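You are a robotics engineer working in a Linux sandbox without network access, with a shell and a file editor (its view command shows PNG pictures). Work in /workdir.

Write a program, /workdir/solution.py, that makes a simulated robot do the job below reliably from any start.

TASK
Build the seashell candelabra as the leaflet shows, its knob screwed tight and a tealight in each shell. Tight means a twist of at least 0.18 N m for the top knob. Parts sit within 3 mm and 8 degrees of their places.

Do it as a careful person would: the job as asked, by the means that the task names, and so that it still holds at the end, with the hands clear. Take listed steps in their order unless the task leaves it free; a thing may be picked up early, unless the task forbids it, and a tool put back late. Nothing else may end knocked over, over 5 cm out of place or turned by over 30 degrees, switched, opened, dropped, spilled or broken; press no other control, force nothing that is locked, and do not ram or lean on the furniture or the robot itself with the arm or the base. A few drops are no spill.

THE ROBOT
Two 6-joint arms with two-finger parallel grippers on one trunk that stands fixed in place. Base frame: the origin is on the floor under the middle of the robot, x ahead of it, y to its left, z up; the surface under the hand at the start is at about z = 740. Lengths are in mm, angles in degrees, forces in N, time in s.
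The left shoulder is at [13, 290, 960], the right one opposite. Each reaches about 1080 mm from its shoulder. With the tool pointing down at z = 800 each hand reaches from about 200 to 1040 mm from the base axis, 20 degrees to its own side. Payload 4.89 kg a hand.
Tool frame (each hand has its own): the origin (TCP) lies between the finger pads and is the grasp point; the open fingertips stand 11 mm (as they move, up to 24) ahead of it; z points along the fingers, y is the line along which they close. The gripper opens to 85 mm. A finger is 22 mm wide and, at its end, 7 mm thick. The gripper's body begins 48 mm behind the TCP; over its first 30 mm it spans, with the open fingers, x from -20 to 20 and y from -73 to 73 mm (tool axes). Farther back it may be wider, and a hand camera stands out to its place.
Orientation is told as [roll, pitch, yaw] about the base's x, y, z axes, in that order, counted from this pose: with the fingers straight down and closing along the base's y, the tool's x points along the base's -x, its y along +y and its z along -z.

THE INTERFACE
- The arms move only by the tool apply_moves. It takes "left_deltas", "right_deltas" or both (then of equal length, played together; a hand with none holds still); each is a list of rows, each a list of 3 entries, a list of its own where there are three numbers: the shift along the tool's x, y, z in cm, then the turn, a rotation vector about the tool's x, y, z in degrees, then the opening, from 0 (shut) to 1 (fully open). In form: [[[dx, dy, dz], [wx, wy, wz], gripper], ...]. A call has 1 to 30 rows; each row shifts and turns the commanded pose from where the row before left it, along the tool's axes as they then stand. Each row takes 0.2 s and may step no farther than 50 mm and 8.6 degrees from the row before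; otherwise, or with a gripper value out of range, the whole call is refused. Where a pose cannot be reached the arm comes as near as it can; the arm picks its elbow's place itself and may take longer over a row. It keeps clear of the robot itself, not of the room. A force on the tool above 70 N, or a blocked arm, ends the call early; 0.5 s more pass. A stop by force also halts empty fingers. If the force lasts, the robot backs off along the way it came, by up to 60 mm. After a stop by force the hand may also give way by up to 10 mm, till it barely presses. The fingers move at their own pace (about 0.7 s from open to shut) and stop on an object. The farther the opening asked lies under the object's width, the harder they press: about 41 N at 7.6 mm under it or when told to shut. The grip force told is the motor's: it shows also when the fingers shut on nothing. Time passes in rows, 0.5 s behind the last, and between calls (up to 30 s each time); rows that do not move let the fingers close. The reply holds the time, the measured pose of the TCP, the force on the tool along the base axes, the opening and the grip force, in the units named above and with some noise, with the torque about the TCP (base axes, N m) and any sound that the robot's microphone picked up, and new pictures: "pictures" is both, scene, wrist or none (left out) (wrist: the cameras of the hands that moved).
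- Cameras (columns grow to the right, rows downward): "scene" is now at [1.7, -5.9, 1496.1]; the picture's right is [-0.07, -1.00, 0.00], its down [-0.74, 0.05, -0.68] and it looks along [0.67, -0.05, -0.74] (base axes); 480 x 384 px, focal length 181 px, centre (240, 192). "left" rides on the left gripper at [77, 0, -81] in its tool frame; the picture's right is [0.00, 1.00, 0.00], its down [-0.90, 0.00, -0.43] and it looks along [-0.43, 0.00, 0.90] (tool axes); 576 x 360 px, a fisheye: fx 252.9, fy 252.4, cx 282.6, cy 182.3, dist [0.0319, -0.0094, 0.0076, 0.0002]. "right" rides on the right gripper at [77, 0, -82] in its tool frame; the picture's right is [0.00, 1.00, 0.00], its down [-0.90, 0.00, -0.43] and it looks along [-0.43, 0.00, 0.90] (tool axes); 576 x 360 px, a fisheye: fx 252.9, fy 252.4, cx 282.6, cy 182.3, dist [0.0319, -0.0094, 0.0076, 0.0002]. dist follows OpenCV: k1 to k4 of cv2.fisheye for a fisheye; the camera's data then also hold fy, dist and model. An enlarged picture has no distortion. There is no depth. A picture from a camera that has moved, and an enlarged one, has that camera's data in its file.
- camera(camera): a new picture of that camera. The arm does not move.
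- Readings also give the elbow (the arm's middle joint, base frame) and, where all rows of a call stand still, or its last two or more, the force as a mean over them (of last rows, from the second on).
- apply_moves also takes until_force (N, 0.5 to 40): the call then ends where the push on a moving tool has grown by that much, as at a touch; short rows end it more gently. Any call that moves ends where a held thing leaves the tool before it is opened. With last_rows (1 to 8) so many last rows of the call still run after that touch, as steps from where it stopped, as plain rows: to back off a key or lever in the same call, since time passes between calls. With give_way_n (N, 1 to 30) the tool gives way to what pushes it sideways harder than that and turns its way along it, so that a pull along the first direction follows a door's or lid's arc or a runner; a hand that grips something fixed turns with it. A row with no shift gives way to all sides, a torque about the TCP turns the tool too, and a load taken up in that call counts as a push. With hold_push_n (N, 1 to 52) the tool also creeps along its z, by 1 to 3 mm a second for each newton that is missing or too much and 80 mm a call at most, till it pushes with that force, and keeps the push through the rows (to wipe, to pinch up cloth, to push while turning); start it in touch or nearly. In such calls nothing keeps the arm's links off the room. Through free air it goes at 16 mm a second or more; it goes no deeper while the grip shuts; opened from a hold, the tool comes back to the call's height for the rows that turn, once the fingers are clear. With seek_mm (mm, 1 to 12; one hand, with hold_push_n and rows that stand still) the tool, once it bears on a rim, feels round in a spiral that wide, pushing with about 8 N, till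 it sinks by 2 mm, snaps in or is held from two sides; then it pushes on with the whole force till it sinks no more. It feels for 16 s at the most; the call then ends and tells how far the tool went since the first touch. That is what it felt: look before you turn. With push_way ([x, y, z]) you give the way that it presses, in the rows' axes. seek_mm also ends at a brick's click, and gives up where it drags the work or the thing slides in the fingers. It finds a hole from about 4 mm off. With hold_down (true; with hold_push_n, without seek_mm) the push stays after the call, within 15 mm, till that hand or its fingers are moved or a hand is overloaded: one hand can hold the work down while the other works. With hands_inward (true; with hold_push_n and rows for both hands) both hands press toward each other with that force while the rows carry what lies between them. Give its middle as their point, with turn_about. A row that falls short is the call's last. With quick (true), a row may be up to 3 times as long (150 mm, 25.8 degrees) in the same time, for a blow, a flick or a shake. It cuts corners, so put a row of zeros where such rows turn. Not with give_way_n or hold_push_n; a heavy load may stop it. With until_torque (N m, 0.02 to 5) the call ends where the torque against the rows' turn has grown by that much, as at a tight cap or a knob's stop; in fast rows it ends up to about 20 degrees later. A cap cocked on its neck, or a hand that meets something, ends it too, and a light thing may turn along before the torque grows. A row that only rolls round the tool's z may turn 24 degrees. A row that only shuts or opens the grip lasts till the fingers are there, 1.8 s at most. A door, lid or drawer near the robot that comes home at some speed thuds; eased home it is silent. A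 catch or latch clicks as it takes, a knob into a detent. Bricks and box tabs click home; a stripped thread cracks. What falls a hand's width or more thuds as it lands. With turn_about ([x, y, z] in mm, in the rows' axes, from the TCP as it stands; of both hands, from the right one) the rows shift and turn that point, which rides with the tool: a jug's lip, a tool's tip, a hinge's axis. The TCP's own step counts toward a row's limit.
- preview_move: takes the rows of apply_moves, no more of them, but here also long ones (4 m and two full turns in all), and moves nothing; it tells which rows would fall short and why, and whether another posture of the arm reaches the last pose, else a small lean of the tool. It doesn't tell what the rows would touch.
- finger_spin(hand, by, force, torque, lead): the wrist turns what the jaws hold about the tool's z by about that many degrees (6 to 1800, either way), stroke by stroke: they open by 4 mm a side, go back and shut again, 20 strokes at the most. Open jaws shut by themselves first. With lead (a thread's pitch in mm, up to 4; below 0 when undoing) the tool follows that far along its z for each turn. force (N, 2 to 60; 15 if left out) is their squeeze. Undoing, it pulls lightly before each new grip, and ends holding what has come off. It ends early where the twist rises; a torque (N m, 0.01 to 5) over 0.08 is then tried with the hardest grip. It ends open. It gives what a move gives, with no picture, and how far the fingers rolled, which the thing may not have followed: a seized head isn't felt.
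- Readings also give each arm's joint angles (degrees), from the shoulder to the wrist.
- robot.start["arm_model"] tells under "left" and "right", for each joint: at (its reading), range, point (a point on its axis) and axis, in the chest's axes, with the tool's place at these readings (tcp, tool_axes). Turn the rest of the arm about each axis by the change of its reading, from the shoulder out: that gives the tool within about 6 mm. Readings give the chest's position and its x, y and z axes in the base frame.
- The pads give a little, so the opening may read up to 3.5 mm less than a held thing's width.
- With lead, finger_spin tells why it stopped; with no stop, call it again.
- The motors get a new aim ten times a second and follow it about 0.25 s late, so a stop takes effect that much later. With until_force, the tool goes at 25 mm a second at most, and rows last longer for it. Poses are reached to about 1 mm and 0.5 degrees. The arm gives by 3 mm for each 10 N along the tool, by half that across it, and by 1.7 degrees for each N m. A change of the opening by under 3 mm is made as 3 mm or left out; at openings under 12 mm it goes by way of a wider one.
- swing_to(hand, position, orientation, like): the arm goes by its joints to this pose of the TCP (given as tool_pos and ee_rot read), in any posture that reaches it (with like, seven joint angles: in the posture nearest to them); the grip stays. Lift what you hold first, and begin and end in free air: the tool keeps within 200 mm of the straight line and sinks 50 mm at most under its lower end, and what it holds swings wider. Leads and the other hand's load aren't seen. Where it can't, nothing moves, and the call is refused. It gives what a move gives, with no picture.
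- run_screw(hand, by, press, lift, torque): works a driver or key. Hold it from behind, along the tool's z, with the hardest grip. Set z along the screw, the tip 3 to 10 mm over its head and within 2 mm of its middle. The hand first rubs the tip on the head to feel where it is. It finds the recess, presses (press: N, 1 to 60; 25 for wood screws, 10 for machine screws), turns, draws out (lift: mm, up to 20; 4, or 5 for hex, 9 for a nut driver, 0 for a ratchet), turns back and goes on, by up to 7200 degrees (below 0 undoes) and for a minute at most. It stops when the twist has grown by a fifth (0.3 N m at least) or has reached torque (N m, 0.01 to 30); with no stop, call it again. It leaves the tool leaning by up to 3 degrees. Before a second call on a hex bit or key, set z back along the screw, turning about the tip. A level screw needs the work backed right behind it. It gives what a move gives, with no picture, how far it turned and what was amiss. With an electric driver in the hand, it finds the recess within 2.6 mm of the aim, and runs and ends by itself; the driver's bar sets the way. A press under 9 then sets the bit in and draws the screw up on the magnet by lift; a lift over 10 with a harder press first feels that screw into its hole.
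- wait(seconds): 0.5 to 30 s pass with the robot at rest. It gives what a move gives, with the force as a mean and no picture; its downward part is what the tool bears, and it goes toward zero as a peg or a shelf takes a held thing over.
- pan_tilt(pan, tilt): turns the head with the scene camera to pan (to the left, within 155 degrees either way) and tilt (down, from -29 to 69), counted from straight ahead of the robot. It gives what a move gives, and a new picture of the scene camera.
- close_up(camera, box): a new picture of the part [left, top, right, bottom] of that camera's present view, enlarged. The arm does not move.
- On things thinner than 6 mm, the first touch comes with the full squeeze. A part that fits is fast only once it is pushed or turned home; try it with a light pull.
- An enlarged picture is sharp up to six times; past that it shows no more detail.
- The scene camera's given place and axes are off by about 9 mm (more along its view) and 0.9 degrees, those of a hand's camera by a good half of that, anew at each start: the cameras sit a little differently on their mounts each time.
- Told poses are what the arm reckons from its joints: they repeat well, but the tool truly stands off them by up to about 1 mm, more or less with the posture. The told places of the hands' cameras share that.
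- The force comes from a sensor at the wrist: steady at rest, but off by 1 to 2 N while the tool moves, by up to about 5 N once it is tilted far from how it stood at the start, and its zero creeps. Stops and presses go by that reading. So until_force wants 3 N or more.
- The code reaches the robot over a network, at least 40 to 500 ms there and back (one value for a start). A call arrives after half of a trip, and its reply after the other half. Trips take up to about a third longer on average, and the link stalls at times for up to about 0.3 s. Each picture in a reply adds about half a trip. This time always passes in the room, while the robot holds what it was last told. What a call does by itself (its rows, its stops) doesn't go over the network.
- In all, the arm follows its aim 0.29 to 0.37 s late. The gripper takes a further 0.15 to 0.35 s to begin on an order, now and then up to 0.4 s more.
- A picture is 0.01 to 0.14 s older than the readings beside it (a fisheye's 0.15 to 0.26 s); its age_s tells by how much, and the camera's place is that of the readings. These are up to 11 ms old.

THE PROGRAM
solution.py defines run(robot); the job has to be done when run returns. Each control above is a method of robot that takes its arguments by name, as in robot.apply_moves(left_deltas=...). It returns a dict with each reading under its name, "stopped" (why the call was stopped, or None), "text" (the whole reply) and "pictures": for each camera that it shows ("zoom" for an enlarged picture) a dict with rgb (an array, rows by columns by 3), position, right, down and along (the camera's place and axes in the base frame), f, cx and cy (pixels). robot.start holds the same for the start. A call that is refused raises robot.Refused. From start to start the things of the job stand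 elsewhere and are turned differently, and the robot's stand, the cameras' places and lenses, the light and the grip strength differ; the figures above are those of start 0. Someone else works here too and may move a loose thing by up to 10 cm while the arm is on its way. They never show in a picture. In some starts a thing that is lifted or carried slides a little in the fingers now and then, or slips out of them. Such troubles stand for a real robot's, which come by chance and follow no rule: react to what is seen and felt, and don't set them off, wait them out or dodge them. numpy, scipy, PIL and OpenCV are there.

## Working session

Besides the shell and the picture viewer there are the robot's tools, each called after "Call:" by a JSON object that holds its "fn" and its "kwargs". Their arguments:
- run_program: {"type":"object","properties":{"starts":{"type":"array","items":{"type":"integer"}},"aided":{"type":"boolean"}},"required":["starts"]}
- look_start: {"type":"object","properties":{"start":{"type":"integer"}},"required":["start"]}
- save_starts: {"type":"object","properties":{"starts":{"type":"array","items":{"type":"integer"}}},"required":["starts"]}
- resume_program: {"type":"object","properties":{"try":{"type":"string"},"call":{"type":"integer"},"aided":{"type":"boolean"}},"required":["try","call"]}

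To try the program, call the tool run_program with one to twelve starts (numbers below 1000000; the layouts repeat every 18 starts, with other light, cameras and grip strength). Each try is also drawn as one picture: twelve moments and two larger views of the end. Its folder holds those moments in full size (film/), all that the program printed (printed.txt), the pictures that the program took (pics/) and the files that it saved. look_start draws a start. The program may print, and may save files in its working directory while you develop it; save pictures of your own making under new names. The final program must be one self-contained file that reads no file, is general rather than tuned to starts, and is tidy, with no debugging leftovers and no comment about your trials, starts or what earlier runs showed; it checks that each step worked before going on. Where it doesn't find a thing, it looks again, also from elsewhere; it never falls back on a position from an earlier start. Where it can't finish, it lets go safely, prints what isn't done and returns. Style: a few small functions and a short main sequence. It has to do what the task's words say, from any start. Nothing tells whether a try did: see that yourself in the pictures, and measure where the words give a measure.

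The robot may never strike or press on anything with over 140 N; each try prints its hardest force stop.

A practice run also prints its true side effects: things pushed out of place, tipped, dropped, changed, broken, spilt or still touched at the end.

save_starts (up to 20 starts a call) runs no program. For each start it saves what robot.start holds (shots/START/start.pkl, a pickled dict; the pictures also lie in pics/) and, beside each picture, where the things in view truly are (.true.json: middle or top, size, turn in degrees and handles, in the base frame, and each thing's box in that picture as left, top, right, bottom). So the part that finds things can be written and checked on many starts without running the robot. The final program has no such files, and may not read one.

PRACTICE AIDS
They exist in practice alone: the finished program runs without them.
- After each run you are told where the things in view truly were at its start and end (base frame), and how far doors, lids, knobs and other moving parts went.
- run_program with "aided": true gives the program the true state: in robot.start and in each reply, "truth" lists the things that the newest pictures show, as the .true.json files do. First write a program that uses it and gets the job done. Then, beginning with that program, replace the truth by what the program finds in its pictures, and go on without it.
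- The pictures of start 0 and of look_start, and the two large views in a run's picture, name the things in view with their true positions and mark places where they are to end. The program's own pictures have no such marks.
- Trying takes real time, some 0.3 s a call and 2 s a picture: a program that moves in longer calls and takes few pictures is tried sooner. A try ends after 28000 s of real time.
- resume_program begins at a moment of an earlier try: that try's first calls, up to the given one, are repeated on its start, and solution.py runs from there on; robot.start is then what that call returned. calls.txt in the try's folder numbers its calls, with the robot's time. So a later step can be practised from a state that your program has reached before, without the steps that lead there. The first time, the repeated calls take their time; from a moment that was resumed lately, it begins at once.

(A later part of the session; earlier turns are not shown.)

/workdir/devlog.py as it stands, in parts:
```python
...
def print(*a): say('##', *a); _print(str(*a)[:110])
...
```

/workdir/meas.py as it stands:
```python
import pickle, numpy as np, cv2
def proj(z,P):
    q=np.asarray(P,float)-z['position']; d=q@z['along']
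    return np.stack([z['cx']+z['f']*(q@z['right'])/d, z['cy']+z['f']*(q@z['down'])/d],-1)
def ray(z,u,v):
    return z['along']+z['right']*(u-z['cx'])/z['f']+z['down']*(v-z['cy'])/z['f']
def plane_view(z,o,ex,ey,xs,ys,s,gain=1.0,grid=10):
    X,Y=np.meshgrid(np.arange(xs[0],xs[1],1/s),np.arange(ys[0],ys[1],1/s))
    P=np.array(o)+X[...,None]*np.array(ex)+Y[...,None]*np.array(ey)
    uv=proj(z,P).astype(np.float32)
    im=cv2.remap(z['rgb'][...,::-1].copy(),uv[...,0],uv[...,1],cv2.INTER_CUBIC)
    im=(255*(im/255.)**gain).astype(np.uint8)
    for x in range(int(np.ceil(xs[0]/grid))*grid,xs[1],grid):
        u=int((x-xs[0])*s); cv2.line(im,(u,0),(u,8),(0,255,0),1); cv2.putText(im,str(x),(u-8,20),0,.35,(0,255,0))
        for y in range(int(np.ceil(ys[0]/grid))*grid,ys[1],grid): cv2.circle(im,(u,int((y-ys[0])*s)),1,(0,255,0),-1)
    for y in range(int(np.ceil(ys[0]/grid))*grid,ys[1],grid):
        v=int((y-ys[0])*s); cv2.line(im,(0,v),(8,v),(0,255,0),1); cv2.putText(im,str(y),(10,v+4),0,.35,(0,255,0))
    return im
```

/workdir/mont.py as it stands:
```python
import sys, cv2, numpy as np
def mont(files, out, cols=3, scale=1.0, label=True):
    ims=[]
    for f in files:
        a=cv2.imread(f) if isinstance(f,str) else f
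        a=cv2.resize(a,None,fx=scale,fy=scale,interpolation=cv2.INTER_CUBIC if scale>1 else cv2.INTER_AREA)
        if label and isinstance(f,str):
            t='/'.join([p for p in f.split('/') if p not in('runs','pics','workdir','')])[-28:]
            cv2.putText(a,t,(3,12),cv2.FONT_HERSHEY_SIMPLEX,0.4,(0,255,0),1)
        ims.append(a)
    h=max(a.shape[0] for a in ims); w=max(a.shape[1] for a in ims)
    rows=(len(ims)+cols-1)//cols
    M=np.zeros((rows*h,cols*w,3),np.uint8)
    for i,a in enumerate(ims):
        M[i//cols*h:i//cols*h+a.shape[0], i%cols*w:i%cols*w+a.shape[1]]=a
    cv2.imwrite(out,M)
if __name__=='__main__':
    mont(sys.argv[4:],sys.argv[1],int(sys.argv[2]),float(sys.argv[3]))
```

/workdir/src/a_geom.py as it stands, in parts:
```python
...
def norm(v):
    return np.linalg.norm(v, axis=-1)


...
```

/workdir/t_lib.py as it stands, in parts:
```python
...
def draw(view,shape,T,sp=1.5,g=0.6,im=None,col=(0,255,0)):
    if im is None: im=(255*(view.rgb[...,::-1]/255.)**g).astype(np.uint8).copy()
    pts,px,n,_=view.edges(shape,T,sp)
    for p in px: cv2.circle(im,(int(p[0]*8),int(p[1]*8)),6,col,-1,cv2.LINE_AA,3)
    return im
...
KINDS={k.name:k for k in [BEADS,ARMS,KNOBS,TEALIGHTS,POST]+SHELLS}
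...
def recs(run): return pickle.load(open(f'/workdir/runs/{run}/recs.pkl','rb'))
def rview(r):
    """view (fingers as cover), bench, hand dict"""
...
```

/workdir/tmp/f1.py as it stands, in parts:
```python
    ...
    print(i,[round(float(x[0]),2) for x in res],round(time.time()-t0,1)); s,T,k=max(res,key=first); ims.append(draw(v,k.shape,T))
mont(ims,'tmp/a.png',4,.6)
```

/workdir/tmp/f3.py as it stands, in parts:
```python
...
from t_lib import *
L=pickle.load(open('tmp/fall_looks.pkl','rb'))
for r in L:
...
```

Call:
{"fn": "run_program", "kwargs": {"starts": [207,210,216,218,219,221,223,227], "aided": true}}

```text
start 207: the program ran to its end; ended at 1505 s after 506 calls; force stops 0; side effects: none; picture: runs/023_start207/film.png
truly, at the start (base frame, mm): candelabra base middle [654.0, -16.0, 826.0], turned 176.0 degrees; spacer bead middle [664.0, 379.0, 750.0], turned 32.0 degrees; driftwood arm middle [416.0, 190.0, 751.0], turned 79.0 degrees; shell dish middle [723.0, -186.0, 750.0], turned -16.0 degrees; tealight middle [495.0, -148.0, 748.0], turned -9.0 degrees; spacer bead middle [598.0, 296.0, 750.0], turned -68.0 degrees; driftwood arm middle [552.0, 201.0, 751.0], turned 91.0 degrees; shell dish middle [469.0, 74.0, 750.0], turned 173.0 degrees; tealight middle [616.0, -424.0, 748.0], turned 132.0 degrees; spacer bead middle [538.0, 108.0, 750.0], turned 163.0 degrees; driftwood arm middle [843.0, 285.0, 751.0], turned 112.0 degrees; shell dish middle [449.0, -320.0, 750.0], turned -151.0 degrees; tealight middle [611.0, -338.0, 748.0], turned -106.0 degrees; spacer bead middle [714.0, 206.0, 750.0], turned -131.0 degrees; driftwood arm middle [744.0, 118.0, 751.0], turned -22.0 degrees; shell dish middle [470.0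, -18.0, 750.0], turned -130.0 degrees
truly, at the end (base frame, mm): candelabra base middle [653.0, -16.0, 826.0], turned 176.0 degrees; spacer bead middle [653.0, -16.0, 772.0], turned 28.0 degrees; driftwood arm middle [656.0, 26.0, 898.0], turned 86.0 degrees; shell dish middle [567.0, -10.0, 807.0], turned 176.0 degrees; tealight middle [659.0, 68.0, 923.0], turned 143.0 degrees; spacer bead middle [654.0, -16.0, 807.0], turned -87.0 degrees; driftwood arm middle [651.0, -58.0, 828.0], turned -94.0 degrees; shell dish middle [648.0, -103.0, 842.0], turned -94.0 degrees; tealight middle [648.0, -102.0, 853.0], turned -126.0 degrees; spacer bead middle [653.0, -16.0, 877.0], turned 99.0 degrees; driftwood arm middle [612.0, -13.0, 793.0], turned 176.0 degrees; shell dish middle [740.0, -22.0, 877.0], turned -4.0 degrees; tealight middle [569.0, -11.0, 818.0], turned -110.0 degrees; spacer bead middle [654.0, -16.0, 842.0], turned -32.0 degrees; driftwood arm middle [695.0, -19.0, 863.0], turned -4.0 degrees; shell dish middle [659.0, 70.0, 912.0], turned 86.0 degrees
The candelabra is built.

start 210: the program ran to its end; ended at 1466 s after 539 calls; force stops 0; side effects: none; picture: runs/023_start210/film.png
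truly, at the start (base frame, mm): candelabra base middle [742.0, -121.0, 826.0], turned 164.0 degrees; spacer bead middle [701.0, 488.0, 750.0], turned -11.0 degrees; driftwood arm middle [514.0, 145.0, 751.0], turned -23.0 degrees; shell dish middle [621.0, -321.0, 750.0], turned 82.0 degrees; tealight middle [611.0, -499.0, 748.0], turned -65.0 degrees; spacer bead middle [771.0, 212.0, 750.0], turned 179.0 degrees; driftwood arm middle [557.0, 298.0, 751.0], turned -134.0 degrees; shell dish middle [467.0, -56.0, 750.0], turned -55.0 degrees; tealight middle [659.0, -436.0, 748.0], turned -94.0 degrees; spacer bead middle [709.0, 235.0, 750.0], turned 155.0 degrees; driftwood arm middle [755.0, 307.0, 751.0], turned -168.0 degrees; shell dish middle [588.0, 51.0, 750.0], turned 113.0 degrees; tealight middle [797.0, -342.0, 748.0], turned -145.0 degrees; spacer bead middle [900.0, 258.0, 750.0], turned 163.0 degrees; driftwood arm middle [938.0, 360.0, 751.0], turned -49.0 degrees; shell dish middle [981.0, -280.0, 750.0], turned -80.0 degrees
truly, at the end (base frame, mm): candelabra base middle [742.0, -121.0, 826.0], turned 164.0 degrees; spacer bead middle [742.0, -121.0, 807.0], turned -40.0 degrees; driftwood arm middle [782.0, -132.0, 863.0], turned -15.0 degrees; shell dish middle [658.0, -97.0, 807.0], turned 165.0 degrees; tealight middle [764.0, -40.0, 923.0], turned 21.0 degrees; spacer bead middle [742.0, -122.0, 772.0], turned 178.0 degrees; driftwood arm middle [731.0, -161.0, 828.0], turned -105.0 degrees; shell dish middle [719.0, -205.0, 842.0], turned -105.0 degrees; tealight middle [823.0, -143.0, 888.0], turned -110.0 degrees; spacer bead middle [741.0, -121.0, 877.0], turned -90.0 degrees; driftwood arm middle [701.0, -110.0, 793.0], turned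 164.0 degrees; shell dish middle [826.0, -143.0, 877.0], turned -15.0 degrees; tealight middle [660.0, -98.0, 818.0], turned -46.0 degrees; driftwood arm middle [753.0, -80.0, 898.0], turned 74.0 degrees; shell dish middle [766.0, -37.0, 912.0], turned 72.0 degrees; tealight middle [720.0, -202.0, 853.0], turned -40.0 degrees
fitting the orange shell: the right hand was stopped on its way up: stopped in row 6 (right hand): the held th
The candelabra is built.

start 216: the program ran to its end; ended at 1587 s after 550 calls; force stops 0; side effects: none; picture: runs/023_start216/film.png
truly, at the start (base frame, mm): candelabra base middle [656.0, 6.0, 826.0], turned 0.0 degrees; spacer bead middle [556.0, 167.0, 750.0], turned -53.0 degrees; driftwood arm middle [857.0, -35.0, 751.0], turned -15.0 degrees; shell dish middle [1047.0, -491.0, 750.0], turned -57.0 degrees; tealight middle [706.0, -254.0, 748.0], turned 144.0 degrees; spacer bead middle [764.0, 431.0, 750.0], turned 131.0 degrees; driftwood arm middle [827.0, 213.0, 751.0], turned -109.0 degrees; shell dish middle [586.0, -157.0, 750.0], turned 52.0 degrees; tealight middle [770.0, -474.0, 748.0], turned -143.0 degrees; spacer bead middle [660.0, 215.0, 750.0], turned -68.0 degrees; driftwood arm middle [730.0, 321.0, 751.0], turned -161.0 degrees; shell dish middle [887.0, -446.0, 750.0], turned 94.0 degrees; tealight middle [854.0, -123.0, 748.0], turned -102.0 degrees; spacer bead middle [838.0, 37.0, 750.0], turned 72.0 degrees; driftwood arm middle [893.0, 369.0, 751.0], turned 117.0 degrees; shell dish middle [777.0, -132.0, 750.0], turned 124.0 degrees
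truly, at the end (base frame, mm): candelabra base middle [656.0, 6.0, 826.0], turned 0.0 degrees; spacer bead middle [656.0, 6.0, 807.0], turned -53.0 degrees; driftwood arm middle [698.0, 6.0, 863.0], turned -1.0 degrees; shell dish middle [569.0, 7.0, 807.0], turned -180.0 degrees; tealight middle [671.0, -234.0, 759.0], turned -60.0 degrees; spacer bead middle [655.0, 6.0, 877.0], turned 100.0 degrees; driftwood arm middle [655.0, -35.0, 828.0], turned -91.0 degrees; shell dish middle [654.0, -81.0, 842.0], turned -90.0 degrees; tealight middle [654.0, -79.0, 853.0], turned -87.0 degrees; spacer bead middle [655.0, 7.0, 772.0], turned -69.0 degrees; driftwood arm middle [614.0, 7.0, 793.0], turned 179.0 degrees; shell dish middle [743.0, 5.0, 877.0], turned 1.0 degrees; tealight middle [740.0, 5.0, 888.0], turned -122.0 degrees; spacer bead middle [656.0, 7.0, 842.0], turned -3.0 degrees; driftwood arm middle [656.0, 49.0, 898.0], turned 89.0 degrees; shell dish middle [656.0, 94.0, 912.0], turned 89.0 degrees
fitting the tealight: the right hand did not arrive: stopped in row 9 (right hand): the held thing left the to
fitting the tealight: it does not lie where it was seen
fitting the tealight: no tealight can be reached
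fitting the tealight: it does not lie where it was seen
fitting the tealight: no tealight can be reached
fitting the tealight: no tealight can be reached
fitting the tealight: no tealight can be reached
fitting the tealight: no tealight can be reached
fitting the tealight: no tealight can be reached
fitting the tealight failed. Not fitted: tealight.

start 218: the program ran to its end; ended at 1542 s after 540 calls; force stops 0; side effects: none; picture: runs/023_start218/film.png
truly, at the start (base frame, mm): candelabra base middle [553.0, -87.0, 826.0], turned -96.0 degrees; spacer bead middle [590.0, 208.0, 750.0], turned 94.0 degrees; driftwood arm middle [465.0, 92.0, 751.0], turned 53.0 degrees; shell dish middle [637.0, -400.0, 750.0], turned 136.0 degrees; tealight middle [881.0, -480.0, 748.0], turned 44.0 degrees; spacer bead middle [836.0, 116.0, 750.0], turned -128.0 degrees; driftwood arm middle [600.0, 85.0, 751.0], turned -84.0 degrees; shell dish middle [730.0, -76.0, 750.0], turned -141.0 degrees; tealight middle [469.0, -483.0, 748.0], turned 151.0 degrees; spacer bead middle [425.0, 227.0, 750.0], turned 13.0 degrees; driftwood arm middle [710.0, 145.0, 751.0], turned 90.0 degrees; shell dish middle [766.0, -398.0, 750.0], turned -148.0 degrees; tealight middle [671.0, -186.0, 748.0], turned -96.0 degrees; spacer bead middle [635.0, 365.0, 750.0], turned -27.0 degrees; driftwood arm middle [936.0, 229.0, 751.0], turned -51.0 degrees; shell dish middle [747.0, -189.0, 750.0], turned 180.0 degrees
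truly, at the end (base frame, mm): candelabra base middle [553.0, -87.0, 826.0], turned -96.0 degrees; spacer bead middle [552.0, -88.0, 877.0], turned 132.0 degrees; driftwood arm middle [594.0, -91.0, 863.0], turned -6.0 degrees; shell dish middle [466.0, -78.0, 807.0], turned 174.0 degrees; tealight middle [545.0, -171.0, 853.0], turned 113.0 degrees; spacer bead middle [553.0, -87.0, 842.0], turned -29.0 degrees; driftwood arm middle [549.0, -129.0, 828.0], turned -96.0 degrees; shell dish middle [544.0, -174.0, 842.0], turned -96.0 degrees; tealight middle [467.0, -79.0, 818.0], turned 146.0 degrees; spacer bead middle [553.0, -87.0, 772.0], turned 7.0 degrees; driftwood arm middle [511.0, -83.0, 793.0], turned 174.0 degrees; shell dish middle [639.0, -96.0, 877.0], turned -5.0 degrees; tealight middle [636.0, -95.0, 888.0], turned -22.0 degrees; spacer bead middle [553.0, -87.0, 807.0], turned -50.0 degrees; driftwood arm middle [557.0, -45.0, 898.0], turned 84.0 degrees; shell dish middle [562.0, 0.0, 912.0], turned 85.0 degrees
fitting the orange shell: it does not lie where it was seen
fitting the tealight: it does not lie where it was seen
fitting the tealight: it does not lie where it was seen
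fitting the tealight: it does not lie where it was seen
fitting the tealight: it does not lie where it was seen
fitting the tealight: it does not lie where it was seen
The candelabra is built.

start 219: the program ran to its end; ended at 1776 s after 698 calls; force stops 0; side effects: none; picture: runs/023_start219/film.png
truly, at the start (base frame, mm): candelabra base middle [860.0, 11.0, 826.0], turned -17.0 degrees; spacer bead middle [752.0, 170.0, 750.0], turned -77.0 degrees; driftwood arm middle [779.0, 274.0, 751.0], turned 120.0 degrees; shell dish middle [874.0, -320.0, 750.0], turned 16.0 degrees; tealight middle [600.0, -115.0, 748.0], turned 122.0 degrees; spacer bead middle [653.0, 360.0, 750.0], turned 51.0 degrees; driftwood arm middle [672.0, 247.0, 751.0], turned 118.0 degrees; shell dish middle [701.0, 37.0, 750.0], turned 86.0 degrees; tealight middle [888.0, -181.0, 748.0], turned 41.0 degrees; spacer bead middle [1070.0, 232.0, 750.0], turned 28.0 degrees; driftwood arm middle [925.0, 450.0, 751.0], turned 89.0 degrees; shell dish middle [962.0, -391.0, 750.0], turned 10.0 degrees; tealight middle [671.0, -174.0, 748.0], turned 17.0 degrees; spacer bead middle [758.0, 393.0, 750.0], turned -49.0 degrees; driftwood arm middle [904.0, 300.0, 751.0], turned 76.0 degrees; shell dish middle [860.0, -415.0, 750.0], turned 38.0 degrees
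truly, at the end (base frame, mm): candelabra base middle [825.0, 33.0, 826.0], turned -17.0 degrees; spacer bead middle [825.0, 33.0, 842.0], turned 78.0 degrees; driftwood arm middle [785.0, 45.0, 793.0], turned 163.0 degrees; shell dish middle [742.0, 59.0, 807.0], turned 162.0 degrees; tealight middle [800.0, -49.0, 853.0], turned -168.0 degrees; spacer bead middle [825.0, 32.0, 807.0], turned 49.0 degrees; driftwood arm middle [813.0, -7.0, 828.0], turned -107.0 degrees; shell dish middle [799.0, -51.0, 842.0], turned -107.0 degrees; tealight middle [744.0, 58.0, 818.0], turned 23.0 degrees; spacer bead middle [824.0, 33.0, 877.0], turned -18.0 degrees; driftwood arm middle [837.0, 73.0, 898.0], turned 73.0 degrees; shell dish middle [907.0, 8.0, 877.0], turned -17.0 degrees; tealight middle [848.0, 114.0, 923.0], turned 66.0 degrees; spacer bead middle [824.0, 33.0, 772.0], turned -66.0 degrees; driftwood arm middle [865.0, 20.0, 863.0], turned -17.0 degrees; shell dish middle [850.0, 116.0, 912.0], turned 73.0 degrees
fitting the bead: it does not lie where it was seen
fitting the bead: it does not lie where it was seen
fitting the bead: the fingers did not close on it
fitting the tealight: no tealight can be reached
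The candelabra is built.

start 221: the program ran to its end; ended at 1443 s after 516 calls; force stops 0; side effects: none; picture: runs/023_start221/film.png
truly, at the start (base frame, mm): candelabra base middle [835.0, 29.0, 826.0], turned -6.0 degrees; spacer bead middle [867.0, 167.0, 750.0], turned -118.0 degrees; driftwood arm middle [655.0, 192.0, 751.0], turned 158.0 degrees; shell dish middle [921.0, -167.0, 750.0], turned -73.0 degrees; tealight middle [771.0, -408.0, 748.0], turned 63.0 degrees; spacer bead middle [636.0, -45.0, 750.0], turned 149.0 degrees; driftwood arm middle [811.0, 262.0, 751.0], turned -157.0 degrees; shell dish middle [883.0, -286.0, 750.0], turned 2.0 degrees; tealight middle [690.0, -396.0, 748.0], turned -54.0 degrees; spacer bead middle [748.0, 365.0, 750.0], turned 51.0 degrees; driftwood arm middle [869.0, 405.0, 751.0], turned 160.0 degrees; shell dish middle [653.0, -144.0, 750.0], turned -85.0 degrees; tealight middle [692.0, -488.0, 748.0], turned 49.0 degrees; spacer bead middle [1018.0, 385.0, 750.0], turned -5.0 degrees; driftwood arm middle [1008.0, 225.0, 751.0], turned -134.0 degrees; shell dish middle [705.0, -258.0, 750.0], turned -58.0 degrees
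truly, at the end (base frame, mm): candelabra base middle [835.0, 29.0, 826.0], turned -6.0 degrees; spacer bead middle [835.0, 29.0, 877.0], turned -154.0 degrees; driftwood arm middle [793.0, 33.0, 793.0], turned 174.0 degrees; shell dish middle [748.0, 37.0, 807.0], turned 175.0 degrees; tealight middle [665.0, 12.0, 759.0], turned 30.0 degrees; spacer bead middle [836.0, 29.0, 807.0], turned -18.0 degrees; driftwood arm middle [831.0, -13.0, 828.0], turned -96.0 degrees; shell dish middle [826.0, -58.0, 842.0], turned -96.0 degrees; tealight middle [751.0, 38.0, 818.0], turned 156.0 degrees; spacer bead middle [835.0, 29.0, 772.0], turned 44.0 degrees; driftwood arm middle [877.0, 26.0, 863.0], turned -4.0 degrees; shell dish middle [922.0, 22.0, 877.0], turned -5.0 degrees; tealight middle [827.0, -56.0, 853.0], turned -168.0 degrees; spacer bead middle [835.0, 30.0, 842.0], turned -116.0 degrees; driftwood arm middle [839.0, 71.0, 898.0], turned 84.0 degrees; shell dish middle [844.0, 115.0, 912.0], turned 84.0 degrees
fitting the tealight: no tealight can be reached
fitting the tealight: no tealight can be reached
fitting the tealight: no tealight can be reached
fitting the tealight: no tealight can be reached
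fitting the tealight: no tealight can be reached
fitting the tealight: no tealight can be reached
fitting the tealight: no tealight can be reached
fitting the tealight failed. Not fitted: tealight.

start 223: the program ran to its end; ended at 1365 s after 471 calls; force stops 0; side effects: none; picture: runs/023_start223/film.png
truly, at the start (base frame, mm): candelabra base middle [394.0, -36.0, 826.0], turned 91.0 degrees; spacer bead middle [601.0, 203.0, 750.0], turned -52.0 degrees; driftwood arm middle [705.0, 203.0, 751.0], turned 63.0 degrees; shell dish middle [408.0, -179.0, 750.0], turned -100.0 degrees; tealight middle [869.0, -455.0, 748.0], turned 82.0 degrees; spacer bead middle [731.0, 401.0, 750.0], turned -39.0 degrees; driftwood arm middle [560.0, 331.0, 751.0], turned 140.0 degrees; shell dish middle [729.0, -410.0, 750.0], turned 175.0 degrees; tealight middle [549.0, -474.0, 748.0], turned -152.0 degrees; spacer bead middle [627.0, 88.0, 750.0], turned 46.0 degrees; driftwood arm middle [669.0, -104.0, 751.0], turned -47.0 degrees; shell dish middle [915.0, -334.0, 750.0], turned -179.0 degrees; tealight middle [559.0, -240.0, 748.0], turned -170.0 degrees; spacer bead middle [523.0, 119.0, 750.0], turned -109.0 degrees; driftwood arm middle [724.0, 326.0, 751.0], turned -11.0 degrees; shell dish middle [435.0, -313.0, 750.0], turned 154.0 degrees
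truly, at the end (base frame, mm): candelabra base middle [394.0, -35.0, 826.0], turned 91.0 degrees; spacer bead middle [395.0, -35.0, 807.0], turned -52.0 degrees; driftwood arm middle [394.0, 6.0, 898.0], turned 90.0 degrees; shell dish middle [307.0, -37.0, 807.0], turned -179.0 degrees; tealight middle [478.0, -32.0, 888.0], turned 111.0 degrees; spacer bead middle [394.0, -36.0, 877.0], turned -40.0 degrees; driftwood arm middle [352.0, -36.0, 793.0], turned -180.0 degrees; shell dish middle [395.0, -123.0, 842.0], turned -90.0 degrees; tealight middle [394.0, 50.0, 923.0], turned -62.0 degrees; spacer bead middle [394.0, -35.0, 842.0], turned -165.0 degrees; driftwood arm middle [395.0, -77.0, 828.0], turned -90.0 degrees; shell dish middle [481.0, -34.0, 877.0], turned -1.0 degrees; tealight middle [310.0, -38.0, 818.0], turned -166.0 degrees; spacer bead middle [394.0, -35.0, 772.0], turned -109.0 degrees; driftwood arm middle [436.0, -35.0, 863.0], turned 1.0 degrees; shell dish middle [393.0, 51.0, 912.0], turned 90.0 degrees
fitting the tealight: it does not lie where it was seen
The candelabra is built.

start 227: the program ran to its end; ended at 1587 s after 533 calls; force stops 0; side effects: none; picture: runs/023_start227/film.png
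truly, at the start (base frame, mm): candelabra base middle [790.0, 55.0, 826.0], turned -23.0 degrees; spacer bead middle [558.0, 295.0, 750.0], turned -11.0 degrees; driftwood arm middle [997.0, 294.0, 751.0], turned -97.0 degrees; shell dish middle [864.0, -115.0, 750.0], turned -67.0 degrees; tealight middle [703.0, -386.0, 748.0], turned 123.0 degrees; spacer bead middle [631.0, 354.0, 750.0], turned -174.0 degrees; driftwood arm middle [709.0, 284.0, 751.0], turned -159.0 degrees; shell dish middle [487.0, -263.0, 750.0], turned 63.0 degrees; tealight middle [788.0, -227.0, 748.0], turned 139.0 degrees; spacer bead middle [751.0, 209.0, 750.0], turned -151.0 degrees; driftwood arm middle [869.0, 256.0, 751.0], turned -82.0 degrees; shell dish middle [502.0, -79.0, 750.0], turned -163.0 degrees; tealight middle [701.0, -220.0, 748.0], turned -32.0 degrees; spacer bead middle [793.0, 367.0, 750.0], turned 30.0 degrees; driftwood arm middle [627.0, 136.0, 751.0], turned -123.0 degrees; shell dish middle [680.0, -98.0, 750.0], turned 78.0 degrees
truly, at the end (base frame, mm): candelabra base middle [790.0, 54.0, 826.0], turned -23.0 degrees; spacer bead middle [790.0, 54.0, 772.0], turned -35.0 degrees; driftwood arm middle [807.0, 93.0, 898.0], turned 66.0 degrees; shell dish middle [711.0, 89.0, 807.0], turned 157.0 degrees; tealight middle [703.0, -386.0, 748.0], turned 123.0 degrees; spacer bead middle [790.0, 54.0, 842.0], turned -123.0 degrees; driftwood arm middle [752.0, 71.0, 793.0], turned 156.0 degrees; shell dish middle [755.0, -25.0, 842.0], turned -113.0 degrees; tealight middle [658.0, -247.0, 759.0], turned 150.0 degrees; spacer bead middle [790.0, 54.0, 877.0], turned -41.0 degrees; driftwood arm middle [828.0, 37.0, 863.0], turned -24.0 degrees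; shell dish middle [869.0, 19.0, 877.0], turned -23.0 degrees; tealight middle [583.0, -154.0, 759.0], turned -30.0 degrees; spacer bead middle [790.0, 54.0, 807.0], turned 6.0 degrees; driftwood arm middle [774.0, 16.0, 828.0], turned -114.0 degrees; shell dish middle [825.0, 134.0, 912.0], turned 67.0 degrees
fitting the tealight: it looks different each time
fitting the tealight: it looks different each time
fitting the tealight: it looks different each time
fitting the tealight: it looks different each time
fitting the tealight: it looks different each time
fitting the tealight: it looks different each time
fitting the tealight: it looks different each time
fitting the tealight failed. Not fitted: tealight, tealight, tealight.
```

```bash
cd /workdir && for k in 216 221 227; do echo "=== $k"; grep -n "found\|truth\|topple" runs/023_start$k/log.txt | cut -c1-420; awk '/step 13|step 14|step 15|step 16/{p=1} p' runs/023_start$k/log.txt | grep -v "ease side\|took\|load \|shell" | tail -n 32 | cut -c1-170; done
```

```text
=== 216
9:[ 117| 199] toppled to bead1 [500.  40.] -120
12:[ 145| 222] toppled to knob1 [460. 160.] 180
15:[ 177| 249] toppled to tealight1 [ 460. -120.] 180
18:[ 219| 287] toppled to tealight2 [500. -80.] 60
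21:[ 256| 319] toppled to tealight1 [ 660. -240.] 30
24:[ 262| 407] found [('bead', array([555., 166.]), 0), ('bead', array([761., 430.]), 0), ('bead', array([658., 215.]), 0), ('tealight', array([ 772., -472.]), 0), ('tealight', array([ 774., -343.]), 0), ('knob', array([450., 154.]), 0), ('bead', array([488.,  40.]), 0), ('tealight', array([501., -81.]), 0), ('tealight', array([ 682., -238.]), 0)]
25:[ 262| 407] truth [('tealight', [671.0, -234.0, 759.0], 90), ('tealight', [500.0, -81.0, 748.0], 180), ('spacer bead', [487.0, 41.0, 755.0], 90)]
[1428|1916]   locate tealight1 0.84 d [-0.6 -0.   0. ] -0.4 | err [-8.6 -0.   4. ] yaw -90 tilt 90
[1428|1916]   locate tealight2 0.46 d [6.6 0.7 0. ] -0.0 | err [-1.4  0.7  4. ] yaw -90 tilt 90
[1454|1944] step 15 tealight at [ 580. -160.] left (0, 120) tilt 0 cost 0.0 
[1460|1949]   locate tealight 0.84 d [-0.3  0.5  0. ] 0.0 | err [-0.3 -0.5  0. ] yaw -11 tilt 0
[1460|1949]   locate tealight1 0.40 d [ 2.9 -3.   0. ] -71.4 | err [ 2.9 -4.   0. ] yaw -82 tilt 0
[1460|1949]   locate tealight2 0.81 d [-0.4  0.5  0. ] -0.0 | err [-0.4 -0.5  0. ] yaw -11 tilt 0
[1489|1984]   locate tealight 0.87 d [ 0.2 -0.2  0. ] -0.0 | err [ 0.1 -0.1  0. ] yaw 123 tilt 0
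[1489|1985] ## fitting the tealight: no tealight can be reached
[1494|1994]   base 0.78 d [-2.3  1.3] 0.1 | err [-0.5  0.7  0. ] yaw -0 tilt 0
[1494|2001] survey: missing []
[1494|2001] step 16 tealight at [762.7 -80.5] right (0, 120) tilt 20 cost 1.8 
[1509|2007]   locate tealight 0.28 d [ 3.4 -6.8  0. ] 0.0 | err [ 112.2   -8.4 -105. ] yaw 87 tilt 0
[1509|2008]   locate tealight1 0.27 d [  4.6 -10.    0. ] -87.5 | err [ 113.3  -11.5 -105. ] yaw -0 tilt 0
[1509|2008]   locate tealight2 0.31 d [ 3.9 -7.   0. ] -0.0 | err [ 112.6   -8.5 -105. ] yaw 87 tilt 0
[1509|2008] ## fitting the tealight: it does not lie where it was seen
[1514|2019]   base 0.78 d [-2.3  1.3] -0.0 | err [-0.5  0.7  0. ] yaw -0 tilt 0
[1514|2052] survey: missing []
[1514|2052] ## fitting the tealight: no tealight can be reached
[1514|2077]   base 0.78 d [-2.3  1.3] 0.0 | err [-0.5  0.7  0. ] yaw -0 tilt 0
[1514|2084] survey: missing []
[1514|2084] ## fitting the tealight: no tealight can be reached
[1514|2093]   base 0.78 d [-2.3  1.3] -0.0 | err [-0.5  0.7  0. ] yaw -0 tilt 0
[1514|2099] survey: missing []
[1514|2100] ## fitting the tealight: no tealight can be reached
[1514|2109]   base 0.78 d [-2.3  1.3] 0.0 | err [-0.5  0.7  0. ] yaw -0 tilt 0
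[1514|2115] survey: missing []
[1514|2115] ## fitting the tealight: no tealight can be reached
[1514|2124]   base 0.78 d [-2.3  1.3] -0.0 | err [-0.6  0.7  0. ] yaw -0 tilt 0
[1514|2130] survey: missing []
[1514|2131] ## fitting the tealight: no tealight can be reached
[1514|2131] ## fitting the tealight failed. Not fitted: tealight.
[1514|2131] END built 16
=== 221
9:[ 113| 198] toppled to bead1 [580. -40.] -150
12:[ 153| 231] toppled to knob1 [ 540. -160.] -150
15:[ 189| 262] toppled to knob4 [ 540. -160.] 60
18:[ 221| 290] toppled to tealight1 [ 580. -280.] 180
21:[ 264| 328] toppled to tealight2 [ 580. -280.] 30
24:[ 300| 356] toppled to tealight1 [660.   0.] 120
27:[ 304| 509] found [('bead', array([865., 166.]), 0), ('bead', array([748., 365.]), 0), ('bead', array([1018.,  384.]), 0), ('knob', array([ 537., -164.]), 0), ('tealight', array([ 691., -489.]), 0), ('tealight', array([ 902., -503.]), 0), ('tealight', array([ 576., -282.]), 0), ('bead', array([577., -43.]), 0), ('tealight1', array([949.,  40.]), -88)]
28:[ 304| 509] truth [('tealight', [665.0, 12.0, 759.0], 90), ('spacer bead', [574.0, -41.0, 755.0], 90), ('tealight', [577.0, -281.0, 748.0], 180)]
[1292|1771]   locate tealight 0.85 d [0.4 0.4 0. ] 0.0 | err [ 0.9 -0.   0. ] yaw 19 tilt 0
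[1292|1771] step 14 tealight at [ 690.7 -489.3] right (0, 315) tilt 20 cost 1.3 
[1301|1778]   locate tealight 0.72 d [0.9 1.6 0. ] -0.0 | err [-0.4  0.3  0. ] yaw -49 tilt 0
[1301|1778]   locate tealight1 0.45 d [-0.8  2.   0. ] -54.2 | err [-2.2  0.7  0. ] yaw -103 tilt 0
[1301|1778]   locate tealight2 0.70 d [0.7 1.3 0. ] -0.0 | err [-0.7  0.   0. ] yaw -49 tilt 0
[1328|1811]   locate tealight 0.80 d [0.8 0.6 0. ] 0.0 | err [0.3 0.7 0. ] yaw 72 tilt 0
[1328|1811] step 15 tealight at [ 901.7 -502.9] right (0, 315) tilt 30 cost 1.8 
[1334|1816]   locate tealight 0.79 d [-0.   1.5  0. ] 0.0 | err [  74.6 -445.4 -105. ] yaw 168 tilt 0
[1334|1816]   locate tealight1 0.59 d [-4.9  5.   0. ] -41.6 | err [  69.8 -441.9 -105. ] yaw 126 tilt 0
[1334|1816]   locate tealight2 0.83 d [-0.4  1.8  0. ] 0.0 | err [  74.3 -445.1 -105. ] yaw 168 tilt 0
[1360|1848]   locate tealight 0.81 d [0.3 0.1 0. ] -0.0 | err [92.4 78.1 35. ] yaw 163 tilt 0
[1360|1848] ## fitting the tealight: no tealight can be reached
[1365|1860]   base 0.74 d [-1.3  1.3] 0.1 | err [0.3 0.4 0. ] yaw 0 tilt 0
[1365|1899] survey: missing []
[1365|1900] ## fitting the tealight: no tealight can be reached
[1365|1924]   base 0.74 d [-1.4  1.3] -0.0 | err [0.3 0.4 0. ] yaw 0 tilt 0
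[1365|1930] survey: missing []
[1365|1930] ## fitting the tealight: no tealight can be reached
[1365|1939]   base 0.74 d [-1.3  1.3] 0.0 | err [0.3 0.4 0. ] yaw 0 tilt 0
[1365|1945] survey: missing []
[1365|1945] ## fitting the tealight: no tealight can be reached
[1365|1953]   base 0.74 d [-1.4  1.3] -0.0 | err [0.3 0.4 0. ] yaw 0 tilt 0
[1365|1960] survey: missing []
[1365|1961] ## fitting the tealight: no tealight can be reached
[1365|1970]   base 0.74 d [-1.3  1.3] 0.0 | err [0.3 0.4 0. ] yaw 0 tilt 0
[1365|1977] survey: missing []
[1365|1977] ## fitting the tealight: no tealight can be reached
[1365|1986]   base 0.74 d [-1.3  1.4] -0.0 | err [0.3 0.4 0. ] yaw 0 tilt 0
[1365|1992] survey: missing []
[1365|1993] ## fitting the tealight: no tealight can be reached
[1365|1993] ## fitting the tealight failed. Not fitted: tealight.
[1365|1993] END built 16
=== 227
9:[ 116| 197] toppled to bead1 [540. 200.] 180
12:[ 144| 219] toppled to knob1 [500.  80.] 180
15:[ 180| 250] toppled to knob4 [580.   0.] -60
18:[ 210| 277] toppled to tealight1 [ 580. -160.] -150
21:[ 245| 307] toppled to tealight2 [ 580. -160.] -90
24:[ 276| 333] toppled to tealight1 [ 660. -240.] -120
27:[ 281| 502] found [('bead', array([793., 369.]), 0), ('bead', array([555., 296.]), 0), ('bead', array([629., 355.]), 0), ('tealight', array([ 861., -294.]), 0), ('knob', array([578.,  -4.]), 0), ('tealight', array([ 703., -388.]), 0), ('tealight', array([ 579., -160.]), 0), ('bead', array([536., 203.]), 0), ('tealight1', array([ 649., -256.]), -110)]
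28:[ 281| 502] truth [('tealight', [658.0, -247.0, 759.0], 90), ('spacer bead', [535.0, 200.0, 755.0], 90), ('tealight', [579.0, -159.0, 748.0], 180)]
[1522|2043]   locate tealight1 0.75 d [ -7.4 -12.5   0. ] -176.9 | err [-3.3 -6.4  8. ] yaw 93 tilt 90
[1522|2043]   locate tealight2 0.47 d [-1.5 -2.3  0. ] 0.0 | err [2.5 3.8 8. ] yaw -90 tilt 90
[1522|2044] step 14 tealight1 at [ 579.7 -160.4] left (0, 0) tilt 40 cost 2.4 
[1530|2050]   locate tealight 0.24 d [ 5.3 12.   0. ] -0.0 | err [2.  5.5 8. ] yaw 93 tilt 90
[1530|2050]   locate tealight1 0.52 d [ 7.4 12.8  0. ] 177.0 | err [4.1 6.4 8. ] yaw -90 tilt 90
[1530|2050]   locate tealight2 0.33 d [4.9 7.  0. ] 0.0 | err [1.6 0.6 8. ] yaw 93 tilt 90
[1530|2051] step 14 tealight1 at [ 587.1 -147.6] left (0, 0) tilt 40 cost 2.8 
[1537|2057]   locate tealight 0.45 d [-1.3 -2.1  0. ] -0.0 | err [2.8 4.3 8. ] yaw -90 tilt 90
[1537|2057]   locate tealight1 0.74 d [ -7.7 -12.7   0. ] 177.7 | err [-3.6 -6.3  8. ] yaw 88 tilt 90
[1537|2057]   locate tealight2 0.45 d [-1.8 -3.   0. ] 0.0 | err [2.3 3.4 8. ] yaw -90 tilt 90
[1537|2057] ## fitting the tealight: it looks different each time
[1543|2067]   base 0.75 d [-0.4  0.4] -0.0 | err [0.  0.7 0. ] yaw 0 tilt 0
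[1543|2073] survey: missing []
[1543|2074] step 14 tealight1 at [ 579.4 -160.3] left (0, 0) tilt 40 cost 2.4 
[1557|2079]   locate tealight 0.36 d [ 8.2 11.2  0. ] -0.0 | err [4.7 4.9 8. ] yaw 88 tilt 90
[1557|2080]   locate tealight1 0.65 d [ 7.7 12.6  0. ] -177.8 | err [4.1 6.3 8. ] yaw -90 tilt 90
[1557|2080]   locate tealight2 0.34 d [7.3 9.  0. ] -0.0 | err [3.7 2.7 8. ] yaw 88 tilt 90
[1557|2080] step 14 tealight1 at [ 587.1 -147.7] left (0, 0) tilt 40 cost 2.8 
[1565|2086]   locate tealight 0.45 d [-1.1 -2.3  0. ] 0.0 | err [3. 4. 8.] yaw -90 tilt 90
[1565|2086]   locate tealight1 0.75 d [ -7.3 -12.7   0. ] -176.8 | err [-3.2 -6.4  8. ] yaw 93 tilt 90
[1565|2086]   locate tealight2 0.47 d [-1.4 -2.6  0. ] -0.0 | err [2.7 3.7 8. ] yaw -90 tilt 90
[1565|2087] step 14 tealight1 at [ 579.8 -160.4] left (0, 0) tilt 40 cost 2.4 
[1573|2092]   locate tealight 0.25 d [ 6.4 13.1  0. ] 0.0 | err [3.2 6.8 8. ] yaw 93 tilt 90
[1573|2093]   locate tealight1 0.52 d [ 7.4 12.9  0. ] 176.8 | err [4.2 6.6 8. ] yaw -90 tilt 90
[1573|2093]   locate tealight2 0.34 d [4.5 6.9 0. ] -0.0 | err [1.3 0.5 8. ] yaw 93 tilt 90
[1573|2093] step 14 tealight1 at [ 587.2 -147.4] left (0, 0) tilt 40 cost 2.8 
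[1581|2099]   locate tealight 0.44 d [-1.7 -2.6  0. ] 0.0 | err [2.5 4.  8. ] yaw -90 tilt 90
[1581|2099]   locate tealight1 0.72 d [ -8.  -13.3   0. ] 179.7 | err [-3.8 -6.7  8. ] yaw 89 tilt 90
[1581|2099]   locate tealight2 0.44 d [-1.7 -2.9  0. ] 0.0 | err [2.4 3.7 8. ] yaw -90 tilt 90
[1581|2099] ## fitting the tealight: it looks different each time
[1581|2099] ## fitting the tealight failed. Not fitted: tealight, tealight, tealight.
[1586|2103] END built 14
```

```bash
cd /workdir && for k in 216 218 219 223; do echo "=== $k"; grep "found\|truth" runs/023_start$k/log.txt | cut -c1-420 | sed 's/array//g'; grep -B4 "##" runs/023_start$k/log.txt | grep -v "ease side\|load \|base 0\|survey\|^--" | head -n 34 | cut -c1-190; done
```

```text
=== 216
[ 262| 407] found [('bead', ([555., 166.]), 0), ('bead', ([761., 430.]), 0), ('bead', ([658., 215.]), 0), ('tealight', ([ 772., -472.]), 0), ('tealight', ([ 774., -343.]), 0), ('knob', ([450., 154.]), 0), ('bead', ([488.,  40.]), 0), ('tealight', ([501., -81.]), 0), ('tealight', ([ 682., -238.]), 0)]
[ 262| 407] truth [('tealight', [671.0, -234.0, 759.0], 90), ('tealight', [500.0, -81.0, 748.0], 180), ('spacer bead', [487.0, 41.0, 755.0], 90)]
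[1205|1654]   locate tealight1 0.37 d [ 2.4 -0.8  0. ] 167.1 | err [  6.1 129.9   0. ] yaw -50 tilt 0
[1205|1654]   locate tealight2 0.59 d [-1.9 -2.5  0. ] -0.0 | err [  1.9 128.1   0. ] yaw 143 tilt 0
[1216|1663]   took, opening 37.2
[1218|1666]    ! apply_moves stopped in row 9 (right hand): the held thing left the tool; the commanded pose is now the measured one 
[1218|1666] ## fitting the tealight: the right hand did not arrive: stopped in row 9 (right hand): the held thing left the tool; the commanded pose is now the measured one
[1310|1766] step 14 tealight at [ 681.5 -237.7] right (0, 0) tilt 0 cost 0.0 
[1319|1773]   locate tealight 0.23 d [-3.1  6.6  0. ] -0.0 | err [7.5 2.9 8. ] yaw 60 tilt 90
[1319|1773]   locate tealight1 0.31 d [12.9  0.9  0. ] -167.9 | err [23.5 -2.8  8. ] yaw -108 tilt 90
[1319|1773]   locate tealight2 0.25 d [-3.1  7.5  0. ] -0.0 | err [7.4 3.8 8. ] yaw 60 tilt 90
[1319|1773] ## fitting the tealight: it does not lie where it was seen
[1478|1968]   locate pink shell 0.89 d [-1.1 -1.4  0. ] 1.3 | err [-0.8  0.2  0. ] yaw 0 tilt 0
[1489|1984]   locate tealight 0.87 d [ 0.2 -0.2  0. ] -0.0 | err [ 0.1 -0.1  0. ] yaw 123 tilt 0
[1489|1985] ## fitting the tealight: no tealight can be reached
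[1494|2001] step 16 tealight at [762.7 -80.5] right (0, 120) tilt 20 cost 1.8 
[1509|2007]   locate tealight 0.28 d [ 3.4 -6.8  0. ] 0.0 | err [ 112.2   -8.4 -105. ] yaw 87 tilt 0
[1509|2008]   locate tealight1 0.27 d [  4.6 -10.    0. ] -87.5 | err [ 113.3  -11.5 -105. ] yaw -0 tilt 0
[1509|2008]   locate tealight2 0.31 d [ 3.9 -7.   0. ] -0.0 | err [ 112.6   -8.5 -105. ] yaw 87 tilt 0
[1509|2008] ## fitting the tealight: it does not lie where it was seen
[1514|2052] ## fitting the tealight: no tealight can be reached
[1514|2084] ## fitting the tealight: no tealight can be reached
[1514|2100] ## fitting the tealight: no tealight can be reached
[1514|2115] ## fitting the tealight: no tealight can be reached
[1514|2131] ## fitting the tealight: no tealight can be reached
[1514|2131] ## fitting the tealight failed. Not fitted: tealight.
=== 218
[ 228| 316] found [('bead', ([424., 227.]), 0), ('bead', ([834., 115.]), 0), ('bead', ([634., 363.]), 0), ('tealight', ([ 470., -482.]), 0), ('tealight', ([ 881., -479.]), 0), ('tealight', ([ 541., -240.]), 0), ('knob', ([570., 237.]), 0), ('bead', ([700., 283.]), 0), ('tealight', ([ 668., -277.]), 0)]
[ 228| 316] truth [('spacer bead', [695.0, 282.0, 755.0], 90), ('tealight', [540.0, -241.0, 748.0], 180)]
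[ 944|1258]   locate arm 0.78 d [-0.1  1.3  0. ] -0.0 | err [-1.  1.  0.] yaw 0 tilt 0
[ 958|1285]   locate purple shell 0.87 d [ 0.5 -0.4  0. ] -0.3 | err [-0.  -0.1  0. ] yaw 0 tilt 0
[ 965|1292]   locate orange shell 0.40 d [ 7.8 13.1  0. ] -93.3 | err [-18.5 -35.8   0. ] yaw -84 tilt 0
[ 965|1292] ## fitting the orange shell: it does not lie where it was seen
[1163|1545] step 15 tealight at [ 667.5 -276.7] right (0, 0) tilt 0 cost 0.0 
[1168|1548]   locate tealight 0.30 d [-11.1   2.7   0. ] -0.0 | err [116.4 -33.    0. ] yaw 107 tilt 180
[1168|1549]   locate tealight1 0.43 d [-5.   1.7  0. ] 149.8 | err [122.5 -34.    0. ] yaw -103 tilt 180
[1168|1549]   locate tealight2 0.27 d [-13.1   2.6   0. ] 0.0 | err [114.4 -33.1   0. ] yaw 107 tilt 180
[1168|1549] ## fitting the tealight: it does not lie where it was seen
[1172|1611] step 15 tealight at [ 540.9 -240.1] left (0, 60) tilt 20 cost 1.4 
[1215|1636]   locate tealight 0.20 d [-0.4 -0.6  0. ] 0.0 | err [0.5 0.3 0. ] yaw 107 tilt 180
[1215|1636]   locate tealight1 0.22 d [-9.8 -1.7  0. ] -87.2 | err [-8.9 -0.8  0. ] yaw 20 tilt 180
[1215|1636]   locate tealight2 0.41 d [-1.3 -1.6  0. ] 0.0 | err [-0.4 -0.7  0. ] yaw 107 tilt 180
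[1215|1636] ## fitting the tealight: it does not lie where it was seen
[1359|1814] step 16 tealight1 at [713.3 -92.1] left (0, 0) tilt 40 cost 8.1 
[1371|1823]   locate tealight 0.12 d [ 9.  13.2  0. ] 0.0 | err [  86.3   16.1 -140. ] yaw -72 tilt 0
[1371|1824]   locate tealight1 0.24 d [-12.9  13.7   0. ] 78.4 | err [  64.4   16.6 -140. ] yaw 6 tilt 0
[1371|1824]   locate tealight2 0.14 d [ 9.1 13.   0. ] -0.0 | err [  86.4   15.9 -140. ] yaw -72 tilt 0
[1371|1824] ## fitting the tealight: it does not lie where it was seen
[1380|1843] step 16 tealight at [ 641.1 -324.7] right (0, 0) tilt 0 cost 0.0 
[1391|1849]   locate tealight 0.29 d [-11.8   4.9   0. ] 0.0 | err [  84.3 -148.8 -105. ] yaw -113 tilt 0
[1391|1849]   locate tealight1 0.43 d [-5.5  2.5  0. ] 150.5 | err [  90.6 -151.2 -105. ] yaw 37 tilt 0
[1391|1849]   locate tealight2 0.28 d [-4.9  3.6  0. ] 0.0 | err [  91.2 -150.1 -105. ] yaw -113 tilt 0
[1391|1849] ## fitting the tealight: it does not lie where it was seen
[1395|1911] step 16 tealight1 at [ 690.9 -127.7] right (0, 180) tilt 40 cost 8.8 restage [ 700. -200.]
[1436|1935]   locate tealight 0.19 d [  1.7 -12.3   0. ] 0.0 | err [  56.6  -45.  -140. ] yaw -78 tilt 0
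[1436|1935]   locate tealight1 0.40 d [-13.3  -5.1   0. ] -88.2 | err [  41.6  -37.8 -140. ] yaw -166 tilt 0
[1436|1935]   locate tealight2 0.23 d [  0.4 -12.6   0. ] 0.0 | err [  55.3  -45.3 -140. ] yaw -78 tilt 0
[1436|1935] ## fitting the tealight: it does not lie where it was seen
[1528|2052]   locate white shell 0.84 d [ 0.3 -1.4  0. ] 1.7 | err [-0.4 -0.9  0. ] yaw 1 tilt 0
[1538|2066]   locate tealight 0.78 d [0.1 0.5 0. ] 0.0 | err [-74.5  92.3  35. ] yaw 108 tilt 0
[1538|2066] ## The candelabra is built.
=== 219
[ 268| 514] found [('bead', ([650., 360.]), 0), ('bead', ([1069.,  233.]), 0), ('bead', ([753., 394.]), 0), ('tealight', ([ 777., -431.]), 0), ('tealight', ([ 889., -182.]), 0), ('knob', ([567., 163.]), 0), ('tealight', ([ 579., -122.]), 0), ('bead', ([729., 202.]), 0), ('tealight1', ([954.,  46.]), -86)]
[ 268| 514] truth [('spacer bead', [732.0, 202.0, 756.0], 118), ('tealight', [580.0, -121.0, 748.0], 180), ('tealight', [662.0, -208.0, 759.0], 90)]
[ 491| 738]   locate bead1 0.46 d [10.5  2.3  0. ] -151.3 | err [7.2 2.3 3. ] yaw 63 tilt 118
[ 491| 739] step 4 bead at [739.4 201.8] left (0, 0) tilt 40 cost 2.0 
[ 494| 741]   locate bead 0.41 d [-1.2  0.5  0. ] 0.0 | err [6.2 0.3 3. ] yaw -146 tilt 118
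[ 494| 741]   locate bead1 0.41 d [-0.1  2.6  0. ] -152.7 | err [7.3 2.4 3. ] yaw 61 tilt 118
[ 494| 741] ## fitting the bead: it does not lie where it was seen
[ 533| 793]   locate bead1 0.52 d [-4.1  2.8  0. ] 174.9 | err [2.6 2.8 3. ] yaw -101 tilt 118
[ 533| 794] step 4 bead at [735.2 205.5] left (0, 135) tilt 40 cost 2.0 
[ 539| 799]   locate bead 0.39 d [ 2.8 -2.6  0. ] 0.0 | err [6.  0.9 3. ] yaw 85 tilt 118
[ 539| 799]   locate bead1 0.40 d [ 3.4 -0.7  0. ] -25.0 | err [6.6 2.8 3. ] yaw 60 tilt 118
[ 539| 799] ## fitting the bead: it does not lie where it was seen
[ 582| 857]   locate bead1 0.62 d [-5.3  0.5  0. ] -15.9 | err [1.3 0.6 3. ] yaw 59 tilt 118
[ 582| 858] step 4 bead1 at [733.3 202.6] left (0, 0) tilt 40 cost 5.1 
[ 584| 860]   locate bead 0.51 d [2.1 2.4 0. ] -0.0 | err [3.4 2.9 3. ] yaw 59 tilt 118
[ 584| 861]   locate bead1 0.58 d [0.2 0.5 0. ] 3.2 | err [1.5 1.  3. ] yaw 62 tilt 118
[ 594| 870] ## fitting the bead: the fingers did not close on it
[1717|2607]   locate pink shell 0.86 d [-0.6  0.4  0. ] 0.8 | err [ 0.3 -0.5  0. ] yaw 1 tilt 0
[1728|2623]   locate tealight 0.84 d [ 0.6 -0.2  0. ] 0.0 | err [105.6  57.   35. ] yaw 152 tilt 0
[1728|2623] ## fitting the tealight: no tealight can be reached
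[1761|2660]   locate white shell 0.73 d [ 1.  -0.8  0. ] -0.1 | err [ 0.  -0.1  0. ] yaw -0 tilt 0
[1772|2676]   locate tealight 0.80 d [-0.7  0.1  0. ] 0.0 | err [ 0.6 -0.2  0. ] yaw 7 tilt 0
[1772|2676] ## The candelabra is built.
=== 223
[ 232| 389] found [('bead', ([521., 119.]), 0), ('bead', ([599., 203.]), 0), ('bead', ([727., 402.]), 0), ('tealight', ([ 550., -473.]), 0), ('tealight', ([ 870., -452.]), 0), ('knob', ([567.,  -1.]), 0), ('tealight', ([ 581., -160.]), 0), ('bead', ([660.,  77.]), 0), ('tealight', ([ 667., -239.]), 0)]
[ 232| 389] truth [('spacer bead', [657.0, 75.0, 754.0], 90), ('tealight', [581.0, -161.0, 748.0], 180)]
[1073|1504] step 13 tealight at [ 581.3 -160. ] left (0, 0) tilt 0 cost 0.0 
[1082|1511]   locate tealight 0.14 d [11.7 -9.2  0. ] -0.0 | err [12.1 -8.2  0. ] yaw 42 tilt 180
[1082|1511]   locate tealight1 0.18 d [-12.9 -11.7   0. ] 14.9 | err [-12.6 -10.7   0. ] yaw 57 tilt 180
[1082|1511]   locate tealight2 0.23 d [-1.6 -1.1  0. ] 0.0 | err [-1.2 -0.1  0. ] yaw 42 tilt 180
[1082|1511] ## fitting the tealight: it does not lie where it was seen
[1351|1848]   locate white shell 0.76 d [ 0.9 -1.   0. ] -0.5 | err [-0.1  0.4  0. ] yaw 0 tilt 0
[1361|1864]   locate tealight 0.84 d [0.9 0.9 0. ] 0.0 | err [-0.2 -0.   0. ] yaw 152 tilt 0
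[1361|1864] ## The candelabra is built.
```

```bash
cd /workdir && cat > tmp/f2.py <<'EOF'
import sys; sys.path.insert(0,'/workdir')
from t_lib import *
L=[]
for d in sorted(glob.glob('runs/02[03]_start*')):
    R=recs(d[5:]); last=None
    for i,r in enumerate(R):
        if r['tag']=='locate' and r['reach']==12 and r['kind'][:4] in('teal','knob','bead'):
            if last is not None and last['pic'] is r['pic']: last['res'].append((r['kind'],*r['result'])); continue
            ts=[t for t in r['truth'] if r['kind'][:4] in t['name']]
            t=min(ts,key=lambda t:norm(np.array(t['centre'])-r['T'][:3,3])) if ts else None
            r['true']=t if t and norm(np.array(t['centre'][:2])-r['T'][:2,3])<30 else None
            r['name']=f'{d[6:8]}/{d[14:]}:{i}'; r['res']=[(r['kind'],*r['result'])]; r['truth']=None; L.append(r); last=r
L=[r for r in L if len(r['res'])>1]
pickle.dump(L,open('tmp/fall_looks.pkl','wb'))
ims=[]
sel=[r for r in L if r['kind'][:4]=='teal' and (r['true'] and r['true']['tilt']>5 or max(s for _,s,_ in r['res'])<.6)]
print(len(L),len(sel))
seen={}
for r in sel:
    key=(r['name'].split(':')[0],r['true'] and r['true']['tilt']//10, tuple((r['T'][:2,3]/30).round()))
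    seen[key]=seen.get(key,0)+1
    if seen[key]>2 or r['name'][:2]=='20': continue
    v,b,h=rview(r); k,s,T=max(r['res'],key=lambda x:x[1]); im=draw(v,KINDS[k].shape,T,4,.8); cv2.putText(im,f"{r['name'][3:]} t{k[-1]} {s:.2f} {r['true'] and r['true']['tilt']}",(4,40),0,1.3,(0,0,255),3); ims.append(cv2.resize(im,(576,576)))
print(len(ims)); mont(ims[:30],'tmp/a.png',6,.42)
EOF
python3 tmp/f2.py
```

```text
266 77
41
```

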